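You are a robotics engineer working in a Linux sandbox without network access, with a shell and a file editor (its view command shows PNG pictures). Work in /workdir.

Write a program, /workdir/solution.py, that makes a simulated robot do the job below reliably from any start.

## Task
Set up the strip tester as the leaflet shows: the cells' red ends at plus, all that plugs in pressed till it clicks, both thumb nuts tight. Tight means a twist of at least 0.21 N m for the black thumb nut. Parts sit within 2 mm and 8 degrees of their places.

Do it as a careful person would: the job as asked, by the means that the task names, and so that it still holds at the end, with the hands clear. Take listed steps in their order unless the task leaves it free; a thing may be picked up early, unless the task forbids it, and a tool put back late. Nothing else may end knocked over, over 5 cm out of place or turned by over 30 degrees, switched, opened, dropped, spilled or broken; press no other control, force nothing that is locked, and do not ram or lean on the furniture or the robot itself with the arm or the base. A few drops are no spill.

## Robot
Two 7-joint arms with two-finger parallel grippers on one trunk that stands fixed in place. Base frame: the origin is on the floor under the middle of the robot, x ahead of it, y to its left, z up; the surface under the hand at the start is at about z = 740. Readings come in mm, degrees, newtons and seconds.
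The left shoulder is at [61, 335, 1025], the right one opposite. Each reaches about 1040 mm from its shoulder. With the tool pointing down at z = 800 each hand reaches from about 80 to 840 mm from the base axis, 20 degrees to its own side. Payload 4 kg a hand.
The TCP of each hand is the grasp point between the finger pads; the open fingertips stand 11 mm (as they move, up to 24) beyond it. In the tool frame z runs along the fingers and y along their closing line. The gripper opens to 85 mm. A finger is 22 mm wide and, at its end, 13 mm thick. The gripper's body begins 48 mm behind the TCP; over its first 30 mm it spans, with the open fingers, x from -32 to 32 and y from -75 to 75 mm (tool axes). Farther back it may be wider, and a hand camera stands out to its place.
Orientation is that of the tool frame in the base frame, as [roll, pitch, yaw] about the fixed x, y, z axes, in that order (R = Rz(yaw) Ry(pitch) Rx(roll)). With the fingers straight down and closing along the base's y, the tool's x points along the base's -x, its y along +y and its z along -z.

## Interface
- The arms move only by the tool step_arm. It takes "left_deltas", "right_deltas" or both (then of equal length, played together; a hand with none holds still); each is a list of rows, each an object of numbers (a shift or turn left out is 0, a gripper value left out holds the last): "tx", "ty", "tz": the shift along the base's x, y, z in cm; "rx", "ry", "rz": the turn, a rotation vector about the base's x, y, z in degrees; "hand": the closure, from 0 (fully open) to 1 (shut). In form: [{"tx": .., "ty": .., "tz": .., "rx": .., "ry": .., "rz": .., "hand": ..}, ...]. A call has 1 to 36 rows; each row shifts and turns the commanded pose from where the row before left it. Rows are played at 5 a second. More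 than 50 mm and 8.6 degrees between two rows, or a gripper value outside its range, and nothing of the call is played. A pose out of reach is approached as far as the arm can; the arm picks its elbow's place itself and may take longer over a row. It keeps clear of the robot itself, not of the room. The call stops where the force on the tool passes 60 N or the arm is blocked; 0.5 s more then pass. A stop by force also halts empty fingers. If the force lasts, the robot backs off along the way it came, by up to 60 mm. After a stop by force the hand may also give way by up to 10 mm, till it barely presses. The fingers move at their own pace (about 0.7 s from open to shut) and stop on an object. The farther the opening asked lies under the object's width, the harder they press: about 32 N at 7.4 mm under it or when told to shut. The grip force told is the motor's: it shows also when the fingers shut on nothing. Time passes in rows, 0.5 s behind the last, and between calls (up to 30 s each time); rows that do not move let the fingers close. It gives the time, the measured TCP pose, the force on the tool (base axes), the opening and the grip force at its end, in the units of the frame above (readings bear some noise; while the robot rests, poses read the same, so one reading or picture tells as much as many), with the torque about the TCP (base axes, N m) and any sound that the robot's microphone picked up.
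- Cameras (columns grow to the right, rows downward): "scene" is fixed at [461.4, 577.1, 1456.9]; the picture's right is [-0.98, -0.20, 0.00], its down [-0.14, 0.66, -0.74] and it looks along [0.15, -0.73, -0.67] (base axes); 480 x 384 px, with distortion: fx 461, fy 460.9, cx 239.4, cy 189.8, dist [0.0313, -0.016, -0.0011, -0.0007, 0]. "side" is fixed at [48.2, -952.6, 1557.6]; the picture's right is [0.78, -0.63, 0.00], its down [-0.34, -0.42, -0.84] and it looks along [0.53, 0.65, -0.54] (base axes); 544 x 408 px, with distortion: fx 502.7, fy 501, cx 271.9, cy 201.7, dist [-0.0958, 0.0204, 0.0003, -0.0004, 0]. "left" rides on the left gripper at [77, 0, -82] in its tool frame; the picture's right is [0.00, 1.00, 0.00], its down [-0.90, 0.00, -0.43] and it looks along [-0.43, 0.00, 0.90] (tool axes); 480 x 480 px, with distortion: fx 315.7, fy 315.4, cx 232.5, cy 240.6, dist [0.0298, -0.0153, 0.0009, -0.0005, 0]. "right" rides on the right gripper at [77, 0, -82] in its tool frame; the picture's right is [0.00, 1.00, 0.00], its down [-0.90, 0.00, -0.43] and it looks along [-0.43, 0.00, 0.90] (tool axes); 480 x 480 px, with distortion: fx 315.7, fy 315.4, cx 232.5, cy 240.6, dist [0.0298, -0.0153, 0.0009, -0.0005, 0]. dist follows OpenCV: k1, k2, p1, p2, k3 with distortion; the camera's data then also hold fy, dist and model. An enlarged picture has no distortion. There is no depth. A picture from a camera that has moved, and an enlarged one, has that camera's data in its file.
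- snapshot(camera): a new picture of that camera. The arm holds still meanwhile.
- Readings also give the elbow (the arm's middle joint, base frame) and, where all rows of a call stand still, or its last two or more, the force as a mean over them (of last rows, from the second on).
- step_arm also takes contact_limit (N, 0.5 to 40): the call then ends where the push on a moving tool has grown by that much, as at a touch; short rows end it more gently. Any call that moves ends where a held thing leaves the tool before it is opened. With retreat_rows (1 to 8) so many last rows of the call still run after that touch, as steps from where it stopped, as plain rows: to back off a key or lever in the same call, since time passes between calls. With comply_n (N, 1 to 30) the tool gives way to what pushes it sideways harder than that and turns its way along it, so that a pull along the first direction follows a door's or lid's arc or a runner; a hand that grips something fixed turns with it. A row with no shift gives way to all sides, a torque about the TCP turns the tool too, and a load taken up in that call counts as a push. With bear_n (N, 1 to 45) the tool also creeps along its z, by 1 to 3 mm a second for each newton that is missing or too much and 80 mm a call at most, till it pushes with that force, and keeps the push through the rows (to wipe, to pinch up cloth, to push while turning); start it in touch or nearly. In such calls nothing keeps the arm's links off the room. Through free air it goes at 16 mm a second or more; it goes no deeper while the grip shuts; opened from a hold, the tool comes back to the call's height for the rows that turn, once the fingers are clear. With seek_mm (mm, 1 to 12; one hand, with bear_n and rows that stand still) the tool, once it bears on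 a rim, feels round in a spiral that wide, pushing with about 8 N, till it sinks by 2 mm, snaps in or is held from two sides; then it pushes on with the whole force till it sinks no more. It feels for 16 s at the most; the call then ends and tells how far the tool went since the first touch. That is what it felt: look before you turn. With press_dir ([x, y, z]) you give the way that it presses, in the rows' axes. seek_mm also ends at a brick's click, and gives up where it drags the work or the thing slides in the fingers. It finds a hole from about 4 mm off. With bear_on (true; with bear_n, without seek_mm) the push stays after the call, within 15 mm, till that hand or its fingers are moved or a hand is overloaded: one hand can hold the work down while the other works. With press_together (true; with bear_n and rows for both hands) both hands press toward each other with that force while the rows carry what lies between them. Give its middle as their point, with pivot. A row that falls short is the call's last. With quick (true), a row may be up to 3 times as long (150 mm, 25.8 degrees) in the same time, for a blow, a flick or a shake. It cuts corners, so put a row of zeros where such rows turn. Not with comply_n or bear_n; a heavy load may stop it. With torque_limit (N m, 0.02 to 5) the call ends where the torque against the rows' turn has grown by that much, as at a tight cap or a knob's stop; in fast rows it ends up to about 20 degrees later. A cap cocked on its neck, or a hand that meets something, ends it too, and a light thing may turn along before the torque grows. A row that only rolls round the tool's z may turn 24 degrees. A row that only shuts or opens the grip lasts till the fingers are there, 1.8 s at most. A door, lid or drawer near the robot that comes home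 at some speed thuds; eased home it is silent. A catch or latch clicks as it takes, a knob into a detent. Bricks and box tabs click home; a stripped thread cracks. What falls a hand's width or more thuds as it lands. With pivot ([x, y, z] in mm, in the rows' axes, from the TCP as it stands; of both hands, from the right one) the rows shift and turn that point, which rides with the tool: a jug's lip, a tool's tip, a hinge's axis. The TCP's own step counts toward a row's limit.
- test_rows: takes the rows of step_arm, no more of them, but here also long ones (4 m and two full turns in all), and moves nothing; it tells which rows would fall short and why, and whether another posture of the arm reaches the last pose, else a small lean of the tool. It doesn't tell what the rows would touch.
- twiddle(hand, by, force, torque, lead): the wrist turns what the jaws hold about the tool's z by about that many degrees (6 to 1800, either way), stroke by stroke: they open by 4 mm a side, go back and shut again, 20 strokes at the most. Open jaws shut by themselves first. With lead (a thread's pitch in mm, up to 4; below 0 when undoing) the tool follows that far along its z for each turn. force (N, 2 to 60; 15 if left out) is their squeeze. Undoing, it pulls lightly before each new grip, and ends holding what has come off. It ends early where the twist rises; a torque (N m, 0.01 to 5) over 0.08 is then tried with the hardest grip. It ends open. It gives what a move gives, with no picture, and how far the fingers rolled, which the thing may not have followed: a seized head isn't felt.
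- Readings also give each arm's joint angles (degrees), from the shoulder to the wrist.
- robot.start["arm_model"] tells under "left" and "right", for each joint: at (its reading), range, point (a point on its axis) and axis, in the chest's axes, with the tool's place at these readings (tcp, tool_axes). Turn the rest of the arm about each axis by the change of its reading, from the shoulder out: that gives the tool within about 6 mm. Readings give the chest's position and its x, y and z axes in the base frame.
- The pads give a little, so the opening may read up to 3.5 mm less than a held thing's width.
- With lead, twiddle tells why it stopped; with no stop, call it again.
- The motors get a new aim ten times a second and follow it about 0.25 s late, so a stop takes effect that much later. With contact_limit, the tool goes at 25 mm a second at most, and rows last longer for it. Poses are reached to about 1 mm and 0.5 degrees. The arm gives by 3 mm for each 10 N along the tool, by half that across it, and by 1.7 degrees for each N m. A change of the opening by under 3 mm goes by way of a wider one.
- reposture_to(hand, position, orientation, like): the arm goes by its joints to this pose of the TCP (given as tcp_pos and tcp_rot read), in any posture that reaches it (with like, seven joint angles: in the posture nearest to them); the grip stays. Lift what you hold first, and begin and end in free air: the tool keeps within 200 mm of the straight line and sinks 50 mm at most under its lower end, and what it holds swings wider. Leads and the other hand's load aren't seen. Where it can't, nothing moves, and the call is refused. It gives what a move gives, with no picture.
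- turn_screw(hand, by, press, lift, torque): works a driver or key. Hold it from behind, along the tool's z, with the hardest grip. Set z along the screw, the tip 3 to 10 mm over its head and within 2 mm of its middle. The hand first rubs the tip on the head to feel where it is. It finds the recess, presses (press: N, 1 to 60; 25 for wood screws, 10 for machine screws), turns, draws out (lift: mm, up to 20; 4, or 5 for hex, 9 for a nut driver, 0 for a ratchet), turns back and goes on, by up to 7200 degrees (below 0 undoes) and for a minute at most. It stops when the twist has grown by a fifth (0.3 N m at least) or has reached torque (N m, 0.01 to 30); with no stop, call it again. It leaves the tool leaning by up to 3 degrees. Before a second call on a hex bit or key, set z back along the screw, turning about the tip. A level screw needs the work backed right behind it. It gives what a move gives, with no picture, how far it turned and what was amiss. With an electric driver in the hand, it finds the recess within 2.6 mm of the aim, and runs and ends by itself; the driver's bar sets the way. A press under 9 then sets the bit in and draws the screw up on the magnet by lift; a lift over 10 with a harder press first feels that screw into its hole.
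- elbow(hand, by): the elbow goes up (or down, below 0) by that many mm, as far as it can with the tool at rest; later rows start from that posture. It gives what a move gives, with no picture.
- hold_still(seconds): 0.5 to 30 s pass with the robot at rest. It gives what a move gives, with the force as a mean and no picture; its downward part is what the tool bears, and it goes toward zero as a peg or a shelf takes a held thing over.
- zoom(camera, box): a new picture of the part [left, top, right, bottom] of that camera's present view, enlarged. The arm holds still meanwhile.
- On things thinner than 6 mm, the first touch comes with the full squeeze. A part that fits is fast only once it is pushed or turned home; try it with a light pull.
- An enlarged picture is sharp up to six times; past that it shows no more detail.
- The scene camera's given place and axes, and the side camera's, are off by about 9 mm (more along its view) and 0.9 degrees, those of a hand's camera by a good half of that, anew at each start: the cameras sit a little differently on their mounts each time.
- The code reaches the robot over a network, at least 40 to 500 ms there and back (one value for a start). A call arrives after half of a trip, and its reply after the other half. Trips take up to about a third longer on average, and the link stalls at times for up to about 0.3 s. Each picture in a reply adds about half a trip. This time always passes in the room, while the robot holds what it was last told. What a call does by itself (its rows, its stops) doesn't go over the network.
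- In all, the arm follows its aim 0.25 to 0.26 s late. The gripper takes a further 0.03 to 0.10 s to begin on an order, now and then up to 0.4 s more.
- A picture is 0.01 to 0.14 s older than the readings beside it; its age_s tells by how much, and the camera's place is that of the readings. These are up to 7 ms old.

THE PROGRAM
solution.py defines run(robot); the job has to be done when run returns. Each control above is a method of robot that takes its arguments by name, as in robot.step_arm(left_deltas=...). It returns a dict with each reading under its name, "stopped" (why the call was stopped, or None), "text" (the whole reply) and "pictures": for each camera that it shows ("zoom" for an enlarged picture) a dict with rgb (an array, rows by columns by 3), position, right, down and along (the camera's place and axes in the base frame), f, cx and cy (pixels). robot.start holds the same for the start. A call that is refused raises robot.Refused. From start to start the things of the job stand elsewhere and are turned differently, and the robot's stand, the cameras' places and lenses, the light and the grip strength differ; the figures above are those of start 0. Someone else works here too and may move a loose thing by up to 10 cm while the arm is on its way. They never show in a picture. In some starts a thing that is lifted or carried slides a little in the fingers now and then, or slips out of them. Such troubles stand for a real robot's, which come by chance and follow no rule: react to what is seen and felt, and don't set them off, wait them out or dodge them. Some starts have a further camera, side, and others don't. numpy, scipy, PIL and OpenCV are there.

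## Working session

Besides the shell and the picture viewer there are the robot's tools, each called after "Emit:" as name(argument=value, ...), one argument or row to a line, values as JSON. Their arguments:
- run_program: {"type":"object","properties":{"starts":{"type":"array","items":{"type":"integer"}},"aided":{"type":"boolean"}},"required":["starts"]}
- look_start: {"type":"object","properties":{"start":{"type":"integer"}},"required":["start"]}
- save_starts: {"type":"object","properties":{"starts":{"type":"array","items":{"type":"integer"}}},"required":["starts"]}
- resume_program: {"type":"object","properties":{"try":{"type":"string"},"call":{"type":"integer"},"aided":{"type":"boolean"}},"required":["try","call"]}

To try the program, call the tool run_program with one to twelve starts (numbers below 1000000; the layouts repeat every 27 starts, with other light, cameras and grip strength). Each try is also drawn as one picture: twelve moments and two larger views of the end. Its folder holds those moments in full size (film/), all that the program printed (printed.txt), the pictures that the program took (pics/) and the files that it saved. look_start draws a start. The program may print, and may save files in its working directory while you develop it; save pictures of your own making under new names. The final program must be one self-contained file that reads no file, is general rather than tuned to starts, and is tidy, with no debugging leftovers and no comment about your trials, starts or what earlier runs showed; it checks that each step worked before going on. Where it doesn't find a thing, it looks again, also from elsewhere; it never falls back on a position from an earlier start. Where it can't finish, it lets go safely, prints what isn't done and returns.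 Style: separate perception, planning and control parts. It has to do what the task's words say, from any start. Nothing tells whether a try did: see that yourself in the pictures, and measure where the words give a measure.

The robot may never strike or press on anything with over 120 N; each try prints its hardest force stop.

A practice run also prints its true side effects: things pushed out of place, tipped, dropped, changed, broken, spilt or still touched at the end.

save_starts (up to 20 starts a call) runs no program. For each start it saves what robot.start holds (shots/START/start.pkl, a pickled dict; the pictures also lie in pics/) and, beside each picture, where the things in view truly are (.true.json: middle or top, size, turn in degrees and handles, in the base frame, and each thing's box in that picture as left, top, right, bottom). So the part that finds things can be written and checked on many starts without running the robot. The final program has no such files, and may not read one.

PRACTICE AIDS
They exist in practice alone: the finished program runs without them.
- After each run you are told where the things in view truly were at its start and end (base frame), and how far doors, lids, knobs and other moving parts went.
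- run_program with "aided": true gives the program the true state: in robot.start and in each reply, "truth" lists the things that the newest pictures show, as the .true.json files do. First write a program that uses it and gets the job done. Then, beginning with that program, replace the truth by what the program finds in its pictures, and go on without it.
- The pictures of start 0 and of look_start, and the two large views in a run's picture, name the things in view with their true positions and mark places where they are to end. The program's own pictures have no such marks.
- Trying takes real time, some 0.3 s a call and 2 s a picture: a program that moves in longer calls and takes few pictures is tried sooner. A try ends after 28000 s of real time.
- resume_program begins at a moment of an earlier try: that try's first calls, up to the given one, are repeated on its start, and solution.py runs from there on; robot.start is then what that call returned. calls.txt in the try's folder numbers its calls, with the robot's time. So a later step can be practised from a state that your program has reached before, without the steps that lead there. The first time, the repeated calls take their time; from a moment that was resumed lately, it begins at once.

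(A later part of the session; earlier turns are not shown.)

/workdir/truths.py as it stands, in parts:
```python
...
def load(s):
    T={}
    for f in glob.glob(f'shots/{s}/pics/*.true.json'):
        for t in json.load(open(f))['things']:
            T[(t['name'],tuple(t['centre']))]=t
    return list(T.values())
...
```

```bash
cd /workdir && cat src/p3_kit.py; cat sh.sh ev.sh sub.py rl.py; ls runs | tail -12
```

```text
# ======================================================================================
# The kit: shapes of the tester and of its parts, and where the leaflet puts them
# ======================================================================================

TABLE = 740.0
DECK = TABLE + 34.0

# Places on the tester: x from its front to its back, y to the left, from the middle of the deck.
RAIL_X, ROW_X = 34.0, -44.0
SOCKETS = {"fuse": (ROW_X, -14), "relay": (ROW_X, -47), "green lamp": (ROW_X, -83), "red lamp": (ROW_X, -117)}
SLOTS = np.arange(-2.5, 3) * 21
POSTS = (-104, 104)
CELL_BAYS = (39.5, 105.5)
THREAD_PITCH = 1.25
NUT_TRAVEL = 7.5

HALF_TURNS = [(0, 0, 0), (0, 0, 180)]
ROUND = [(0, 0, angle) for angle in range(0, 360, 15)]


class Tint:
    """A range of colours: two colour differences and brightness, all relative to the tester's deck.

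    printed is the share of the surface that is covered with fine print.
    """

    def __init__(self, red_green, yellow_blue, brightness, printed=0.0):
        self.printed = printed
        self.low, self.high = np.array([red_green, yellow_blue, brightness], np.float32).T

    def likeness(self, colours):
        r, g, b = np.moveaxis(colours, -1, 0)
        light = (r + g + b) / 3
        features = ((r - g) / (light + 0.1), ((r + g) / 2 - b) / (light + 0.1), light)
        off = sum(np.maximum(np.maximum(low - f, f - high), 0) ** 2
                  for f, low, high in zip(features, self.low, self.high))
        return np.exp(-off / 0.1 ** 2)


class Pinch:
    """Two opposite faces that the fingers can hold: the axis between them and the box that they bound."""

    def __init__(self, axis, solid, slides=(-4, 0, 4)):
        self.axis, self.slides = axis, slides
        self.low, self.high = solid.corners.min(0), solid.corners.max(0)


class Kind:
    """A sort of part or fixture.

    tints pairs colour ranges with points inside it. turns are the rotations that leave it alike.
    tumbles are the ways that it may lie after a fall, perches those in which it may rest on a holder.
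    lead is how far it travels in its guide on the tester, and clicks whether it snaps home there.
    """

    def __init__(self, name, shape, tints=(), turns=HALF_TURNS, pinches=(), tumbles=(), perches=(),
                 lead=0.0, clicks=False):
        self.name, self.shape, self.pinches, self.lead, self.clicks = name, shape, pinches, lead, clicks
        self.tints = [(tint, np.array(points, float)) for tint, points in tints]
        self.turns = Pose.stack([Pose(R=turn(vector)) for vector in turns])
        main = shape.solids[0]
        self.core = np.vstack([main.centre + share * (main.corners[::len(main.corners) // 8] - main.centre) for share in (0.15, 0.5, 0.85)])
        self.body = spread_out(np.vstack([shape.corners, shape.points, self.core]), 48)
        self.gyration = np.sqrt(self.body.var(0).sum() - self.body.var(0))
        self.upright = self.resting((0, 0, 0))
        self.tumbles = [self.resting(vector) for vector in tumbles]
        self.perches = [self.resting(vector, lift) for vector, lift in perches]

    def swatches(self, eye):
        """Each tint with its points, and which of those no other solid of the part hides from an eye."""
        return [(tint, points, ~np.any([solid.hides(eye, points) & (solid.distance(points) > 0.1)
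                                        for solid in self.shape.solids[:2]], axis=0)) for tint, points in self.tints]

    def resting(self, vector, lift=0.0):
        """The pose, turned so, in which its lowest point is lift over the table and its middle over the origin."""
        R = turn(vector)
        return Pose([*-(R @ self.shape.centre)[:2], TABLE + lift - (self.shape.corners @ R[2]).min()], R)


def both_signs(*values):
    return list(itertools.product(*[(-value, value) for value in values]))


def lattice(x, y, z):
    return list(itertools.product(x, y, z))


def plug_in(name, body, plug, tint, pins=()):
    """A box on a plug."""
    x, y, _ = body.corners.max(0) - 3
    return Kind(name, Shape([body, plug, *pins]), [(tint, lattice((-x, 0, x), (-y, y), [body.centre[2]])), PLUG],
                pinches=[Pinch(0, body), Pinch(1, body)], tumbles=[(90, 0, 0), (0, 90, 0), (180, 0, 0)],
                lead=7, clicks=True)


def lamp(name, tint):
    """A dome on a plug."""
    body = lathe([(10.3, 7), (10.3, 17), (9.8, 20.1), (8.3, 22.9), (6.1, 25.1), (3.2, 26.5), (0.9, 27)], sides=24)
    return Kind(name, Shape([body, cylinder(7, (0, 7), sides=16)], creases=False),
                [(tint, lattice((-4, 4), (-4, 4), (12, 19))), PLUG], ROUND, [Pinch(1, box(0.1, 20, (7, 19)), (-6, 0, 6))],
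                [(90, 0, 0)], lead=7, clicks=True)


def wheel(name, radius, bore, height, tint, points, lead):
    """A cylinder with a bore, alike from both ends."""
    marks = circle(bore, height / 2) + circle(bore, -height / 2, facing=-1)
    flips = [turn_vector(turn(vector) @ turn([180, 0, 0])) for vector in ROUND]
    return Kind(name, Shape([cylinder(radius, (-height / 2, height / 2))], marks), [(tint, points)], ROUND + flips,
                [Pinch(1, box(0.1, 2 * radius, height), (-8, 0, 8))], [(90, 0, 0)], lead=lead)


WHITE = Tint((-0.08, 0.08), (-0.08, 0.12), (0.7, 2))
PLUG = (Tint((-0.3, 0.2), (-0.4, 0.2), (0, 0.55)), lattice((-4, 4), (-1, 1), [2.5]))

BLOCK = plug_in("probe block", box(30, 18, (7, 20)), box(21, 12, (0, 7)), Tint((0.25, 0.8), (0.15, 0.65), (0.2, 0.75)),
                [cylinder(1.25, (20, 25), at, 6) for at in both_signs(5.5, 4.5)])
RELAY = plug_in("relay", box(27.6, 19.8, (7.5, 36.8)), box(20, 14, (0, 7.5)), Tint((-0.7, -0.16), (-1.3, -0.42), (0.2, 0.8)))
FUSE = plug_in("fuse", box(23.6, 11.8, (7.5, 24.5)), box(17, 7, (0, 7.5)), Tint((0.05, 0.5), (0.55, 1.5), (0.3, 1.1)))
GREEN_LAMP = lamp("green lamp", Tint((-1.5, -0.55), (0, 0.6), (0.2, 0.8)))
RED_LAMP = lamp("red lamp", Tint((0.8, 2.2), (0.3, 1.2), (0.2, 0.8)))
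NUT = wheel("thumb nut", 13.8, 4.2, 15, Tint((-0.15, 0.15), (-0.15, 0.15), (0, 0.42)),
            lattice((-6, 6), (-6, 6), [0]), lead=8.5)
SLEEVE = wheel("spacer sleeve", 8.6, 5, 33, Tint((-0.3, 0.1), (-0.35, 0.15), (0.2, 1.5)),
               lattice((-4.5, 4.5), (-4.5, 4.5), [15]), lead=57)
STOP = Kind("end stop",
            Shape([box((-5, 14), 48, (0, 32)), *[box((-14, -5), y, (0, 32)) for y in ((-24, -17.5), (17.5, 24))]],
                  [edge for y in (-12, 12) for edge in circle(3.7, 32, (4.5, y)) + circle(3.7, 0, (4.5, y), -1)]),
            [(WHITE, lattice((0, 9), (-20, -4, 4, 20), [30]))], [(0, 0, 0)],
            [Pinch(1, box(28, 48, (0, 32))), Pinch(0, box((-5, 14), 12, (0, 32)), [0])],
            [(0, 90, 0), (0, -90, 0), (90, 0, 0), (-90, 0, 0), (180, 0, 0)], lead=9)
STRIP = Kind("sample strip",
             Shape([box(125, 34, (3.8, 5.4)), box(124, 28, (0, 3.8))],
                   [edge for x in SLOTS for edge in oblong(5.4, 6, 5.4, (x + 1, -3.9)) + oblong(3.2, 8, 5.4, (x - 8.3, -3.4))]
                   + [edge for x in SLOTS[1:] - 10.5 for edge in outline([(x, -15, 5.4), (x, 15, 5.4)])]),
             [(Tint((-0.12, 0.03), (-0.2, 0.03), (0.55, 1.3), 0.2), lattice(SLOTS, (3, 9), [5.4])),
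              (Tint((-0.2, 0.2), (-0.2, 0.2), (0, 0.55)), lattice(SLOTS + 1, [-3.9], [5.4]))], [(0, 0, 0)],
             [Pinch(1, box(124, 34, (0, 5.6)), range(-50, 51, 10))],
             perches=[((0, 0, 0), 12), ((0, 0, 0), 5), ((0, 9, 0), 0), ((0, -9, 0), 0), ((18, 0, 0), 0), ((-18, 0, 0), 0)],
             lead=6)
PLATE = Kind("press plate", Shape([box(238, 48, (0, 8))], [edge for x in POSTS for edge in circle(5, 8, (x, 0))]),
             [(Tint((-0.3, 0), (-0.3, 0.03), (0.5, 1.4)), lattice((-90, -45, 0, 45, 90), (-15, 15), [4]))],
             pinches=[Pinch(1, box(238, 48, (0, 8)), range(-60, 61, 15))],
             perches=[((0, 0, 0), 12), ((0, 4, 0), 0), ((26, 0, 0), 0)], lead=24)
CELL = Kind("cell", Shape([Solid(cylinder(7, (-25, 25), sides=24).corners[:, ::-1])]),
            [(Tint((-1.2, -0.35), (-0.6, -0.1), (0.2, 0.9)), lattice((-20, -10, 0, 7), (-2, 2), [0])),
             (Tint((0.6, 2.2), (0.2, 1.2), (0.2, 0.9)), lattice((17, 21), (-2, 2), [0]))],
            [(angle, 0, 0) for angle in range(0, 360, 15)], [Pinch(1, box(50, 14, 0.1), (-8, 0, 8))],
            perches=[((0, 0, 0), 4)], lead=11, clicks=True)

HOLDERS = [
    Kind("cell holder",
         Shape([box(90, 68, (0, 4)), *[box(4, 6, (4, 12), at[:2]) for at in lattice((-34.5, -15.5, 15.5, 34.5), (-20, 20), [0])]],
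               creases=False), [(WHITE, lattice((-40, 0, 40), (-30, 30), [4]))]),
    Kind("strip holder", Shape([box(40, 144, (0, 4)), box(12, 124, (4, 12))], creases=False),
         [(WHITE, lattice((-15, 15), (-68, 68), [4]))]),
    Kind("plate holder", Shape([box(32, 180, (0, 4)), *[box(30, 10, (4, 12), (0, y)) for y in (-60, 60)]], creases=False),
         [(Tint((-0.25, 0.08), (-0.25, 0.12), (0.6, 2)), lattice([0], (-75, -30, 30, 75), [4]))])]

TESTER_MARKS = Shape([box(148, 276, (-34, 0)), box(30.7, 125.8, (0, 8), (RAIL_X, 0)),
                      box(24.4, 14.5, (0, 8), SOCKETS["fuse"]), box(28.5, 22.5, (0, 8), SOCKETS["relay"]),
                      cylinder(11.9, (0, 8), SOCKETS["green lamp"]), cylinder(11.9, (0, 8), SOCKETS["red lamp"]),
                      *[box(21.8, 2.5, (0, 15.5), (ROW_X, y - 29.1)) for y in CELL_BAYS]], creases=False)
TESTER = Kind("tester", Shape([*TESTER_MARKS.solids,
                               *[box(24, 22, (-34, -28), (0, y)) for y in (-149, 149)],
                               *[cylinder(4, (0, 57), (RAIL_X, y), 12) for y in POSTS],
                               *[cylinder(3, (0, 9), (RAIL_X + x, y), 8) for x, y in both_signs(12, 74.5)],
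                               *[box(22, 60, (0, 3), (ROW_X, y)) for y in CELL_BAYS],
                               *[box(22, 2.5, (0, 15.5), (ROW_X, y + 28)) for y in CELL_BAYS],
                               *[box(4, 6, (0, 14), (ROW_X + x, bay + y)) for bay in CELL_BAYS for x, y in both_signs(8.5, 19)]],
                              spacing=6, creases=False))


def place(x, y, z, heading=0):
    return Pose([x, y, z], about_z(heading))


# The leaflet's steps in their order; each lists kinds and their places on the tester.
LEAFLET = [[(BLOCK, place(RAIL_X, y, 1)) for y in SLOTS],
           [(STOP, place(RAIL_X, 70 * side, 0, 90 * side)) for side in (-1, 1)],
           [(STRIP, place(RAIL_X, 0, 26, -90))],
           [(SLEEVE, place(RAIL_X, y, 16.5)) for y in POSTS],
           [(PLATE, place(RAIL_X, 0, 33, 90))],
           [(NUT, place(RAIL_X, y, 56)) for y in POSTS],
           [(CELL, place(ROW_X, y, 10, -90)) for y in CELL_BAYS],
           [(kind, place(*SOCKETS[kind.name], 1)) for kind in (FUSE, RELAY)],
           [(kind, place(*SOCKETS[kind.name], 1)) for kind in (GREEN_LAMP, RED_LAMP)]]
#!/bin/bash
# sh.sh run t0 t1
d=$(ls -d runs/*_start$1 | tail -1); [ -d "runs/$1" ] && d=runs/$1
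awk -v a=$2 -v b=$3 '$1+0>=a && $1+0<=b' $d/log.txt | grep -v 'contact_limit=6 *$' | sed -E 's/stopped in row ([0-9]+) \((left|right) hand\):/r\1/; s/contact_limit/cl/; s/ +/ /g; s/\[ /[/g; s/\]\[[-0-9. ]*\] F/] F/' | cut -c1-${4:-190}
#!/bin/bash
# ev.sh START t0 t1 [pattern]: events only
d=$(ls -d runs/*_start$1 | tail -1)
awk -v a=${2:-0} -v b=${3:-99999} '$1+0>=a && $1+0<=b' $d/log.txt | grep -E "${4:-DROP|STAGE|SEARCH|hunt|VERIFY|verify|PRESS|False|None|left the tool|Trace|Error|pop|thud}" | sed -E 's/ +/ /g; s/\[ /[/g; s/\.[0-9]( |\])/\1/g; s/probe |spacer |sample |press |thumb |end //g' | cut -c1-${5:-170}
def sub(f,*pairs):
    s=open(f).read()
    for a,b in zip(pairs[::2],pairs[1::2]):
        assert s.count(a)==1,(f,a,s.count(a))
        s=s.replace(a,b)
    open(f,'w').write(s)
def cut(f,a,b,new):
    s=open(f).read();i=s.index(a);j=s.index(b,i) if b else len(s)
    open(f,'w').write(s[:i]+new+s[j:])
exec(open('dev.py').read())
import sys
from truths import load
ST0=pickle.load(open('shots/0/start.pkl','rb'))
BY={k.name:k for k in [*[k for s in LEAFLET for k,_ in s],*HOLDERS]}
class Run:
    def __init__(s,d):
        d=d if os.path.exists(d) else sorted(glob.glob(f'runs/*_start{d}'))[-1];s.d=d
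        L=s.L=pickle.load(open(d+'/log.pkl','rb'));s.arms={n:Arm(n,ST0) for n in('left','right')};s.fits=L['fits']
        for n,(c,o,w) in L['arms'].items(): a=s.arms[n];a.camera=Pose(*c);a.camera_offset=o;a.white=w
        if L['bench']:s.b=s.bench(L['bench'])
    def bench(s,B):
        b=Bench(Pose(*B['T']));b.clutter=cv2.imdecode(B['clutter'],-1).astype('f4');b.extent=B['extent']
        for k in('fixtures','loose','fitted'): setattr(b,k,[Part(BY[n],Pose(p,R)) for n,p,R in B[k]])
        return b
    def hunt(s,n):
        h=s.L['hunts'][n];b=s.bench(h['bench']);V=[s.view(k) for k in h['v']]
        return likeliest(BY[h['kind']],V,h['centre'],h['reach'],b.ground(),b.solid,[Pose(*g) for g in h['guesses']]),V,b
    def hunt_pics(s,n,views=(0,2),size=300):
        h=s.L['hunts'][n];k=BY[h['kind']];V=[s.view(h['v'][i]) for i in views if i<len(h['v'])]
        if not h['found']: return [cv2.resize(v.rgb[:,:,::-1],(size,size),interpolation=cv2.INTER_AREA) for v in V]
        p=Part(k,Pose(*h['found'][0][:2]));return [crop(v,[p.placed],p.centre,k.shape.radius+20,size) for v in V]
    def view(s,n):
        l=s.L['views'][n];R=l['told'][1]
        v=View(dict(rgb=cv2.imdecode(l['jpg'],1),position=l['told'][0],right=R[:,0],down=R[:,1],along=R[:,2],f=l['f'],cx=l['c'][0],cy=l['c'][1]),s.arms[l['arm']])
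        v.opening=l['w'];v.reading=Pose(*l['reading']);v.n=n;v.t=l['t'];return v
    def show(s,fits,out='v/a.png',cols=5,scale=.6):
        o=[];lab=[]
        for f in fits:
            v=s.view(f['v'][0]);o.append(overlay(v,[(BY[f['kind']].shape,Pose(*f['b']))]));lab.append(f"v{v.n} {f['by'][:7]} {f['s']:.2f}")
        montage(o,out,cols,scale,lab)
015_start6
016_start6
017_start114
017_start121
017_start126
017_start132
018_start113
018_start122
019_start135
019_start136
019_start137
019_start142
```

```bash
cd /workdir && ./sh.sh 135 180 345 230 | grep -E "travel|TAKE|REPOS|glide|FIT|SET" | head -70
```

```text
 188.7 . travel R 5 [799.2 -135.1 880.0] y-92 l[6 41] e [-0.2 -0.5 -0.5] 0.1 F [0.0 0.2 -0.3] T [0 -2 1] w48.1/0 sw46 -8,75,-45,27,2,74,86 
 188.7 TAKE <move 12.7 R <probe block [528.5 -0.7 752.5] t0 h140 s0.74> pick [519.1 -12.1 775.8] y50 l[25 31] w30 to [809.2 -101.1 775.0] fit>
 204.2 . travel R 31 [494.7 -40.9 847.4] y51 l[26 31] e [0.1 0.9 0.7] 0.3 F [-0.2 -0.4 -0.1] T [-4 3 -1] w48.1/0 sw55 -20,58,-70,126,-59,-36,-79 
 206.8 . travel R 4 [519.2 -11.8 801.9] y50 l[26 31] e [-0.8 -0.3 1.1] 0.2 F [1.7 0.1 0.4] T [-3 0 -1] w48.1/0 sw58 -14,67,-66,120,-53,-40,-80 
 212.9 FIT R <probe block [4.2 -0.3 28.0] t140 h90 s0.99> [809.2 -101.1 775.0]
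 218.3 . travel R 16 [804.0 -114.8 850.3] y88 l[6 40] e [-1.7 1.2 0.3] 0.4 F [-0.4 0.8 0.5] T [-1 -2 -2] w29.8/32 sw103 -7,89,-104,24,-115,-80,73 
 229.6 . travel R 5 [800.9 -155.4 880.8] y88 l[6 41] e [0.3 0.5 -0.6] 0.4 F [-0.3 1.1 -0.5] T [4 -1 0] w48.1/0 sw104 -11,86,-105,24,-116,-84,74 
 229.6 TAKE <move 14.7 R <probe block [571.2 96.0 752.5] t0 h46 s0.66> pick [578.6 88.7 778.4] y-44 l[-21 21] w30 to [809.2 -122.1 775.0] fit>
 243.0 . travel R 34 [689.0 -31.8 866.1] y-146 l[-9 30] e [88.9 -99.6 10.7] 99.1 F [0.3 0.0 -0.9] T [1 0 1] w43.0/0 sw120 1,90,-120,35,-95,-97,176 
 244.9 . travel R 15 [626.4 -123.3 898.7] y-131 l[-7 24] e [246.4 346.7 -131.3] 65.8 F [-0.3 -0.8 -0.9] T [7 1 3] w43.0/0 sw133 -9,95,-134,62,-85,-112,175 
 246.1 . travel R 14 [626.3 -122.4 899.0] y-131 l[-7 24] e [26.2 -190.2 43.6] 85.0 F [-0.2 0.0 0.0] T [3 5 1] w43.0/0 sw134 -9,95,-135,62,-85,-112,175 
 246.1 TAKE <move 15.4 R <probe block [571.2 96.0 752.5] t0 h46 s0.66> pick [578.6 88.7 778.4] y136 l[-21 21] w30 to [809.2 -122.1 775.0] fit>
 258.4 . travel R 15 [599.1 68.4 853.5] y136 l[-22 21] e [-1.0 0.6 -1.9] 0.3 F [0.9 0.3 -0.9] T [0 2 1] w43.0/0 sw111 16,87,-112,23,-102,-104,91 
 260.3 . travel R 4 [579.6 91.1 802.4] y137 l[-22 21] e [1.0 1.2 -1.0] 0.1 F [0.0 0.4 0.9] T [0 2 0] w43.0/0 sw110 16,92,-110,30,-102,-98,88 
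 265.3 FIT R <probe block [4.8 -0.4 28.0] t150 h-90 s0.94> [809.2 -122.1 775.0]
 270.3 . travel R 16 [806.0 -130.4 851.6] y88 l[6 30] e [0.8 1.9 -0.9] 0.2 F [0.0 -0.1 0.0] T [2 1 0] w29.9/32 sw112 -4,87,-111,22,-98,-85,70 
 281.8 . travel R 5 [800.5 -163.4 889.9] y89 l[6 30] e [0.9 -1.7 -0.5] 0.4 F [0.8 0.4 0.3] T [1 1 -2] w48.0/0 sw110 -6,84,-111,22,-100,-89,71 
 281.8 TAKE <move 19.7 L <probe block [722.2 115.4 752.5] t0 h51 s0.73> pick [722.2 115.4 767.8] y141 l[0 0] w30 to [720.0 154.0 740.0] STAGE>
 292.2 . travel R 30 [499.9 -378.8 990.1] y-129 l[2 9] e [119.9 91.2 -39.9] 59.1 F [0.7 0.0 0.2] T [1 0 1] w48.0/0 sw114 -45,79,-126,91,-108,-117,175 
 293.4 . travel R 10 [498.5 -379.1 989.4] y-128 l[2 8] e [118.5 90.9 -40.6] 59.0 F [0.2 -0.4 0.2] T [1 1 -5] w48.0/0 sw115 -45,79,-126,91,-108,-117,175 
 294.5 . travel R 10 [497.4 -379.4 989.4] y-128 l[2 8] e [117.4 90.6 -40.6] 58.5 F [0.0 0.4 -0.4] T [2 -1 -2] w48.0/0 sw114 -45,79,-126,91,-108,-117,176 
 298.6 . travel L 14 [724.0 115.5 854.3] y142 l[0 0] e [1.8 0.1 1.5] 0.4 F [0.9 -0.3 0.2] T [-2 -1 0] w48.3/0 sw3 18,66,1,29,-1,85,21 
 300.4 . travel L 4 [721.8 115.3 792.8] y142 l[0 0] e [-0.2 -0.3 -0.0] 0.4 F [0.9 0.0 -0.5] T [-2 0 -2] w48.3/0 sw2 18,69,1,36,-1,76,21 
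 305.6 SET_DOWN L <probe block [-0.5 -0.8 14.7] t180 h-90 s0.99> [720.0 154.0 740.0]
 309.9 . travel L 16 [718.3 153.3 784.3] y60 l[0 0] e [-1.4 -0.3 -0.9] 0.3 F [-0.2 -0.8 0.3] T [2 -2 -1] w29.9/32 sw14 11,67,-13,43,13,71,100 
 314.5 TAKE <move 14.8 R <probe block [719.8 154.0 752.5] t0 h-30 s1.00> pick [714.6 145.0 778.4] y-120 l[15 26] w30 to [809.2 -143.1 775.0] fit>
 322.8 . travel L 16 [379.6 470.9 1030.8] y70 l[0 0] e [-0.4 0.9 0.8] 0.0 F [-0.1 1.2 0.1] T [1 3 2] w42.8/0 sw3 -36,8,-13,101,2,71,132 
 326.8 . travel R 15 [688.6 90.1 861.3] y-120 l[14 25] e [-11.0 -29.0 5.9] 1.4 F [-0.2 -0.7 -0.3] T [-4 -1 0] w48.0/0 sw99 4,86,-101,60,-87,-73,176 
 328.3 . travel R 17 [668.1 54.9 870.9] y-118 l[14 24] e [288.1 524.9 -159.1] 54.5 F [-0.8 -0.7 -0.2] T [-2 -2 -4] w48.0/0 sw98 -1,85,-102,68,-87,-76,175 
 329.4 . travel R 3 [673.8 66.8 869.0] y-118 l[14 24] e [-25.8 -52.3 13.6] 3.1 F [-0.2 1.1 0.2] T [-2 -3 -2] w48.0/0 sw99 1,85,-102,65,-87,-75,175 
 329.4 TAKE <move 14.8 R <probe block [719.8 154.0 752.5] t0 h-30 s1.00> pick [714.6 145.0 778.4] y60 l[15 26] w30 to [809.2 -143.1 775.0] fit>
 339.7 . travel R 25 [702.0 119.8 854.1] y60 l[15 26] e [2.4 0.7 -1.3] 0.1 F [-0.1 -0.2 0.7] T [-2 -1 -1] w48.0/0 sw101 8,87,-103,54,-84,-72,-2 
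 341.3 . travel R 3 [716.7 144.6 801.8] y60 l[15 26] e [1.0 -0.6 -1.6] 0.1 F [0.5 0.4 -0.1] T [0 -1 2] w48.0/0 sw101 12,91,-101,46,-83,-67,2 
```

```bash
cd /workdir && grep -n "TIGHTEN" runs/019_start136/log.txt; grep -E "comes_tight" runs/019_start136/log.txt | sed -E 's/ +/ /g; s/\[ /[/g' | cut -c1-170 | head -60; python3 - <<'E'
import pickle
s=pickle.load(open('shots/0/start.pkl','rb'))
import pprint; pprint.pprint(s['arm_model']['right'],width=200)
E
```

```text
277: 528.1 TIGHTEN <thumb nut [759.1 213.9 830.0] t0 h-0 s1.00>
362: 755.5 TIGHTEN <thumb nut [759.1   5.9 830.0] t0 h-0 s1.00>
 660.9 . comes_tight L 1 [755.6 216.2 843.9] y144 l[18 -13] e [0.0 0.0 0.0] 0.1 F [-1.0 -0.7 0.2] T [-1 0 10] w27.4/22 sw20 
 662.8 . comes_tight L 1 [755.7 216.4 843.9] y141 l[17 -14] e [-0.1 -0.2 -0.4] 0.3 F [1.1 -0.5 0.4] T [-6 8 14] w27.4/22 sw20 
 663.9 . comes_tight L 1 [755.8 216.5 844.0] y138 l[17 -15] e [-0.1 -0.3 -0.3] 0.5 F [0.2 -0.8 -2.5] T [-6 10 28] w27.4/22 sw22 
 665.0 . comes_tight L 1 [756.0 216.6 844.1] y135 l[15 -16] e [-0.1 -0.4 -0.2] 0.2 F [-1.0 0.7 -2.5] T [1 8 26] w27.4/22 sw23 
 666.2 . comes_tight L 1 [756.3 216.9 844.4] y132 l[15 -16] e [0.1 -0.2 0.1] 0.2 F [0.5 -0.2 -4.7] T [-4 8 28] w27.4/23 sw25 
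 667.4 . comes_tight L 1 [756.7 216.6 844.6] y129 l[14 -17] e [0.3 -0.7 0.3] 0.3 F [-0.5 0.1 -0.3] T [-3 8 19] w28.1/23 sw26 
 668.6 . comes_tight L 1 [756.8 217.0 844.6] y126 l[13 -18] e [0.2 -0.4 0.3] 0.3 F [-1.6 -1.2 -0.6] T [-7 1 11] w28.1/23 sw28 
 669.7 . comes_tight L 1 [756.7 217.4 844.7] y123 l[12 -19] e [-0.1 -0.2 0.4] 0.2 F [-1.3 -1.5 0.1] T [6 -2 16] w28.1/23 sw29 
 670.9 . comes_tight L 1 [756.8 217.9 844.9] y120 l[11 -19] e [-0.2 0.2 0.6] 0.3 F [-0.8 -0.9 0.1] T [-6 0 15] w28.1/23 sw29 
 672.8 . comes_tight L 1 [757.0 217.9 844.9] y117 l[10 -20] e [-0.2 0.1 0.6] 0.2 F [-1.0 -1.6 1.0] T [3 -4 8] w27.5/23 sw29 
 674.0 . comes_tight L 1 [757.3 217.9 844.8] y114 l[9 -20] e [-0.1 0.0 0.5] 0.2 F [-1.2 -0.2 2.8] T [-3 5 13] w27.5/23 sw32 
 675.2 . comes_tight L 1 [757.5 217.7 844.7] y111 l[8 -21] e [-0.1 -0.3 0.4] 0.2 F [-1.0 0.3 3.5] T [0 1 9] w27.1/22 sw32 
 676.3 . comes_tight L 1 [757.8 217.7 844.6] y108 l[7 -21] e [-0.0 -0.3 0.3] 0.4 F [-0.9 -1.5 2.9] T [-4 11 22] w27.1/22 sw33 
 677.5 . comes_tight L 1 [757.8 218.2 844.5] y105 l[6 -21] e [-0.2 0.1 0.2] 0.5 F [-0.3 -1.7 2.4] T [-13 7 24] w27.1/22 sw34 
 678.6 . comes_tight L 1 [758.0 219.0 844.3] y102 l[5 -21] e [-0.2 0.8 0.0] 0.5 F [-0.9 -0.4 3.9] T [-10 -9 29] w27.7/22 sw35 
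 679.7 . comes_tight L 1 [758.3 219.4 844.4] y99 l[3 -22] e [-0.2 1.2 0.1] 0.3 F [-0.5 0.0 3.4] T [-3 17 19] w27.7/22 sw35 
 687.7 . comes_tight L 1 [756.3 211.1 844.7] y-137 l[16 15] e [0.0 0.0 0.0] 0.1 F [1.4 0.1 1.0] T [8 -2 -3] w27.0/22 sw38 
 688.9 . comes_tight L 1 [756.4 211.5 844.7] y-139 l[17 14] e [0.6 0.4 0.4] 0.9 F [0.8 -0.4 0.5] T [14 5 24] w27.1/23 sw37 
 690.1 . comes_tight L 1 [755.6 211.5 844.8] y-142 l[18 13] e [-0.1 0.2 0.5] 0.6 F [2.5 -0.1 1.6] T [14 1 14] w27.1/23 sw36 
 691.2 . comes_tight L 1 [755.2 211.3 844.7] y-146 l[18 13] e [-0.3 -0.1 0.4] 0.5 F [1.3 0.4 1.2] T [13 -1 14] w28.0/23 sw34 
 692.4 . comes_tight L 1 [754.9 211.3 844.6] y-149 l[19 11] e [-0.5 -0.3 0.3] 0.3 F [0.6 -0.9 1.4] T [-3 -3 19] w28.0/23 sw33 
 693.5 . comes_tight L 1 [755.3 212.0 844.6] y-152 l[19 10] e [0.0 0.2 0.3] 0.3 F [-0.8 0.4 1.8] T [7 6 1] w28.0/23 sw32 
 694.7 . comes_tight L 1 [755.4 212.3 844.5] y-155 l[20 9] e [0.2 0.3 0.2] 0.1 F [-1.0 0.4 2.4] T [-1 -3 15] w28.0/23 sw30 
 695.8 . comes_tight L 1 [755.1 212.3 844.3] y-158 l[21 8] e [0.0 0.0 0.0] 0.3 F [0.1 -0.7 1.4] T [10 3 12] w27.6/22 sw29 
 697.0 . comes_tight L 1 [755.0 212.5 844.3] y-161 l[21 7] e [-0.0 0.0 0.0] 0.3 F [0.0 1.1 -0.1] T [2 -3 6] w27.2/22 sw27 
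 698.1 . comes_tight L 1 [754.3 212.3 844.1] y-164 l[21 6] e [-0.7 -0.4 -0.2] 0.4 F [-1.1 0.0 0.5] T [-19 -2 13] w27.2/22 sw26 
 699.3 . comes_tight L 1 [754.8 213.0 844.0] y-167 l[21 5] e [-0.1 0.1 -0.3] 0.4 F [-0.1 0.3 0.3] T [-16 -4 28] w27.2/22 sw24 
 700.4 . comes_tight L 1 [755.3 213.3 844.0] y-170 l[22 4] e [0.5 0.2 -0.3] 0.3 F [1.5 -0.4 -0.2] T [1 0 35] w27.5/22 sw22 
 920.3 . comes_tight R 1 [753.5 8.6 843.6] y154 l[29 -14] e [0.0 0.0 0.0] 0.1 F [0.7 -0.1 0.3] T [-9 9 -1] w27.6/22 sw43 
 928.0 . comes_tight R 1 [753.1 1.8 843.1] y-149 l[27 17] e [0.0 0.0 0.0] 0.2 F [-0.1 0.7 -0.8] T [12 1 -5] w27.8/22 sw8 
 929.9 . comes_tight R 1 [753.0 2.8 843.0] y-152 l[28 15] e [-0.3 -0.1 -1.1] 0.3 F [-1.3 -2.3 -1.8] T [-1 -1 15] w27.8/23 sw5 
 931.1 . comes_tight R 1 [753.6 3.4 843.1] y-155 l[29 13] e [0.4 0.2 -1.0] 0.7 F [0.2 -1.9 -3.9] T [-3 6 11] w27.8/23 sw2 
 932.2 . comes_tight R 1 [753.7 3.7 843.4] y-158 l[30 12] e [0.7 0.2 -0.7] 0.1 F [2.9 -0.9 -5.5] T [-8 0 18] w27.8/23 sw1 
 933.3 . comes_tight R 1 [753.8 4.1 843.5] y-161 l[30 10] e [0.9 0.3 -0.6] 0.3 F [0.3 -2.1 -3.1] T [-6 -4 14] w27.8/23 sw3 
 934.4 . comes_tight R 1 [753.6 4.4 843.8] y-164 l[31 9] e [0.8 0.3 -0.3] 0.2 F [0.9 -2.9 -4.9] T [1 2 15] w27.8/22 sw6 
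 935.6 . comes_tight R 1 [753.4 4.5 844.2] y-167 l[31 7] e [0.7 0.0 0.1] 0.3 F [1.3 -2.6 -3.9] T [-1 2 12] w27.5/23 sw8 
 936.7 . comes_tight R 1 [753.3 4.7 844.5] y-171 l[32 5] e [0.6 -0.1 0.4] 0.4 F [0.4 -2.3 -1.4] T [11 7 -2] w27.1/21 sw10 
 937.8 . comes_tight R 1 [752.9 4.9 844.5] y-173 l[32 4] e [0.3 -0.2 0.4] 0.3 F [1.9 -0.6 0.6] T [3 4 9] w27.1/21 sw12 
 939.0 . comes_tight R 1 [752.7 5.4 844.4] y-176 l[32 2] e [0.1 -0.1 0.3] 0.6 F [2.8 -1.1 0.0] T [-3 2 27] w27.1/21 sw15 
 940.0 . comes_tight R 1 [752.5 5.9 844.4] y-179 l[32 0] e [-0.1 0.1 0.3] 0.1 F [1.3 -2.5 0.7] T [-2 2 27] w27.1/22 sw16 
 941.2 . comes_tight R 1 [752.6 6.2 844.1] y178 l[32 -1] e [0.0 0.0 0.0] 0.3 F [0.8 -1.4 1.2] T [-14 -5 29] w27.7/22 sw18 
 943.2 . comes_tight R 1 [752.1 6.6 844.1] y174 l[32 -3] e [-0.5 0.1 0.0] 0.4 F [0.2 0.5 2.5] T [-11 1 15] w27.7/22 sw19 
 944.4 . comes_tight R 1 [751.8 6.7 844.1] y172 l[32 -4] e [-0.9 -0.1 0.0] 0.4 F [0.6 0.4 3.6] T [0 -5 23] w28.0/23 sw21 
 945.5 . comes_tight R 1 [752.1 7.1 844.1] y169 l[31 -6] e [-0.6 -0.1 0.0] 0.6 F [-1.3 0.8 3.8] T [-8 2 16] w28.0/23 sw23 
 946.7 . comes_tight R 1 [752.1 7.6 843.6] y165 l[31 -8] e [-0.7 0.1 -0.5] 0.4 F [-0.5 1.2 2.7] T [8 2 17] w28.0/23 sw25 
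 954.3 . comes_tight R 1 [755.9 0.3 843.5] y-120 l[16 28] e [0.0 0.0 0.0] 0.1 F [-0.7 -0.6 0.9] T [3 12 -3] w27.3/23 sw33 
 955.5 . comes_tight R 1 [755.7 0.6 843.5] y-123 l[18 27] e [0.2 0.1 -0.6] 0.5 F [1.9 1.3 0.2] T [5 4 31] w27.3/22 sw31 
 957.5 . comes_tight R 1 [755.4 0.8 843.5] y-126 l[19 26] e [0.2 0.1 -0.6] 0.3 F [-0.3 1.5 1.2] T [-11 -12 28] w27.7/22 sw28 
 958.6 . comes_tight R 1 [755.1 0.9 843.8] y-129 l[20 25] e [0.1 0.0 -0.3] 0.4 F [-1.7 0.5 0.1] T [-1 -1 25] w27.7/23 sw26 
 959.8 . comes_tight R 1 [755.0 1.3 844.0] y-133 l[21 23] e [0.3 0.2 -0.1] 0.3 F [-3.7 -0.3 -0.1] T [-8 2 21] w28.0/23 sw24 
 961.8 . comes_tight R 1 [754.6 1.4 844.2] y-136 l[23 22] e [0.1 0.1 0.1] 0.3 F [2.0 2.0 -3.0] T [4 8 4] w28.0/23 sw21 
 962.9 . comes_tight R 1 [754.2 1.5 844.4] y-138 l[24 21] e [-0.0 -0.1 0.3] 0.2 F [2.2 0.2 -1.0] T [-4 -10 11] w28.0/22 sw20 
 964.8 . comes_tight R 1 [753.8 1.7 844.6] y-142 l[25 20] e [-0.2 -0.1 0.5] 0.4 F [-1.1 -1.4 0.4] T [7 14 -2] w28.0/23 sw17 
 965.9 . comes_tight R 1 [753.8 2.5 844.6] y-145 l[26 19] e [0.0 0.4 0.5] 0.2 F [1.2 -0.6 0.6] T [-7 0 9] w27.7/23 sw15 
 967.8 . comes_tight R 1 [753.6 2.6 844.7] y-148 l[27 17] e [-0.0 0.2 0.6] 0.2 F [-0.9 -0.3 -0.2] T [-5 -1 2] w27.3/23 sw12 
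 968.9 . comes_tight R 1 [752.9 2.3 844.6] y-150 l[28 16] e [-0.5 -0.4 0.5] 0.5 F [0.9 -0.2 0.9] T [-9 0 15] w27.3/23 sw10 
 970.1 . comes_tight R 1 [753.3 3.2 844.5] y-153 l[29 14] e [0.0 0.2 0.4] 0.3 F [2.0 -1.4 2.4] T [-8 -2 17] w27.3/22 sw7 
 971.4 . comes_tight R 1 [753.4 3.5 844.4] y-156 l[29 13] e [0.3 0.2 0.3] 0.1 F [3.7 -1.0 1.4] T [-9 -12 29] w27.6/23 sw5 
 972.6 . comes_tight R 1 [752.8 3.5 844.5] y-159 l[30 11] e [-0.2 -0.1 0.4] 0.2 F [1.4 0.4 1.5] T [9 -8 21] w27.6/23 sw2 
 973.7 . comes_tight R 1 [752.6 3.7 844.4] y-162 l[31 10] e [-0.3 -0.2 0.3] 0.2 F [1.4 -1.4 4.1] T [-10 -9 25] w28.0/23 sw0 
{'at': [-27.39, 31.47, -66.61, 81.85, 28.77, 85.1, 141.58],
 'axis': [[0.0, 0.0, 1.0], [0.4601, 0.8879, 0.0], [-0.4635, 0.2402, -0.8529], [-0.5124, 0.7127, 0.4791], [-0.7813, -0.6184, 0.0842], [-0.6206, 0.7841, -0.0005], [-0.0013, -0.0003, 1.0]],
 'point': [[60.0, -330.0, -128.4], [57.5, -334.8, 0.0], [152.1, -391.0, 179.4], [246.3, -436.9, 361.9], [405.9, -303.5, 347.5], [488.6, -237.9, 338.5], [488.7, -237.7, 171.1]],
 'range': [[-175.0, 175.0], [-126.0, 126.0], [-175.0, 175.0], [2.0, 145.0], [-175.0, 175.0], [-117.0, 117.0], [-175.0, 175.0]],
 'slides': [False, False, False, False, False, False, False],
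 'tcp': [488.9, -237.6, 29.0],
 'tool_axes': [[-1.0, 0.001, -0.0013], [0.001, 1.0, 0.0004], [0.0013, 0.0003, -1.0]]}
```

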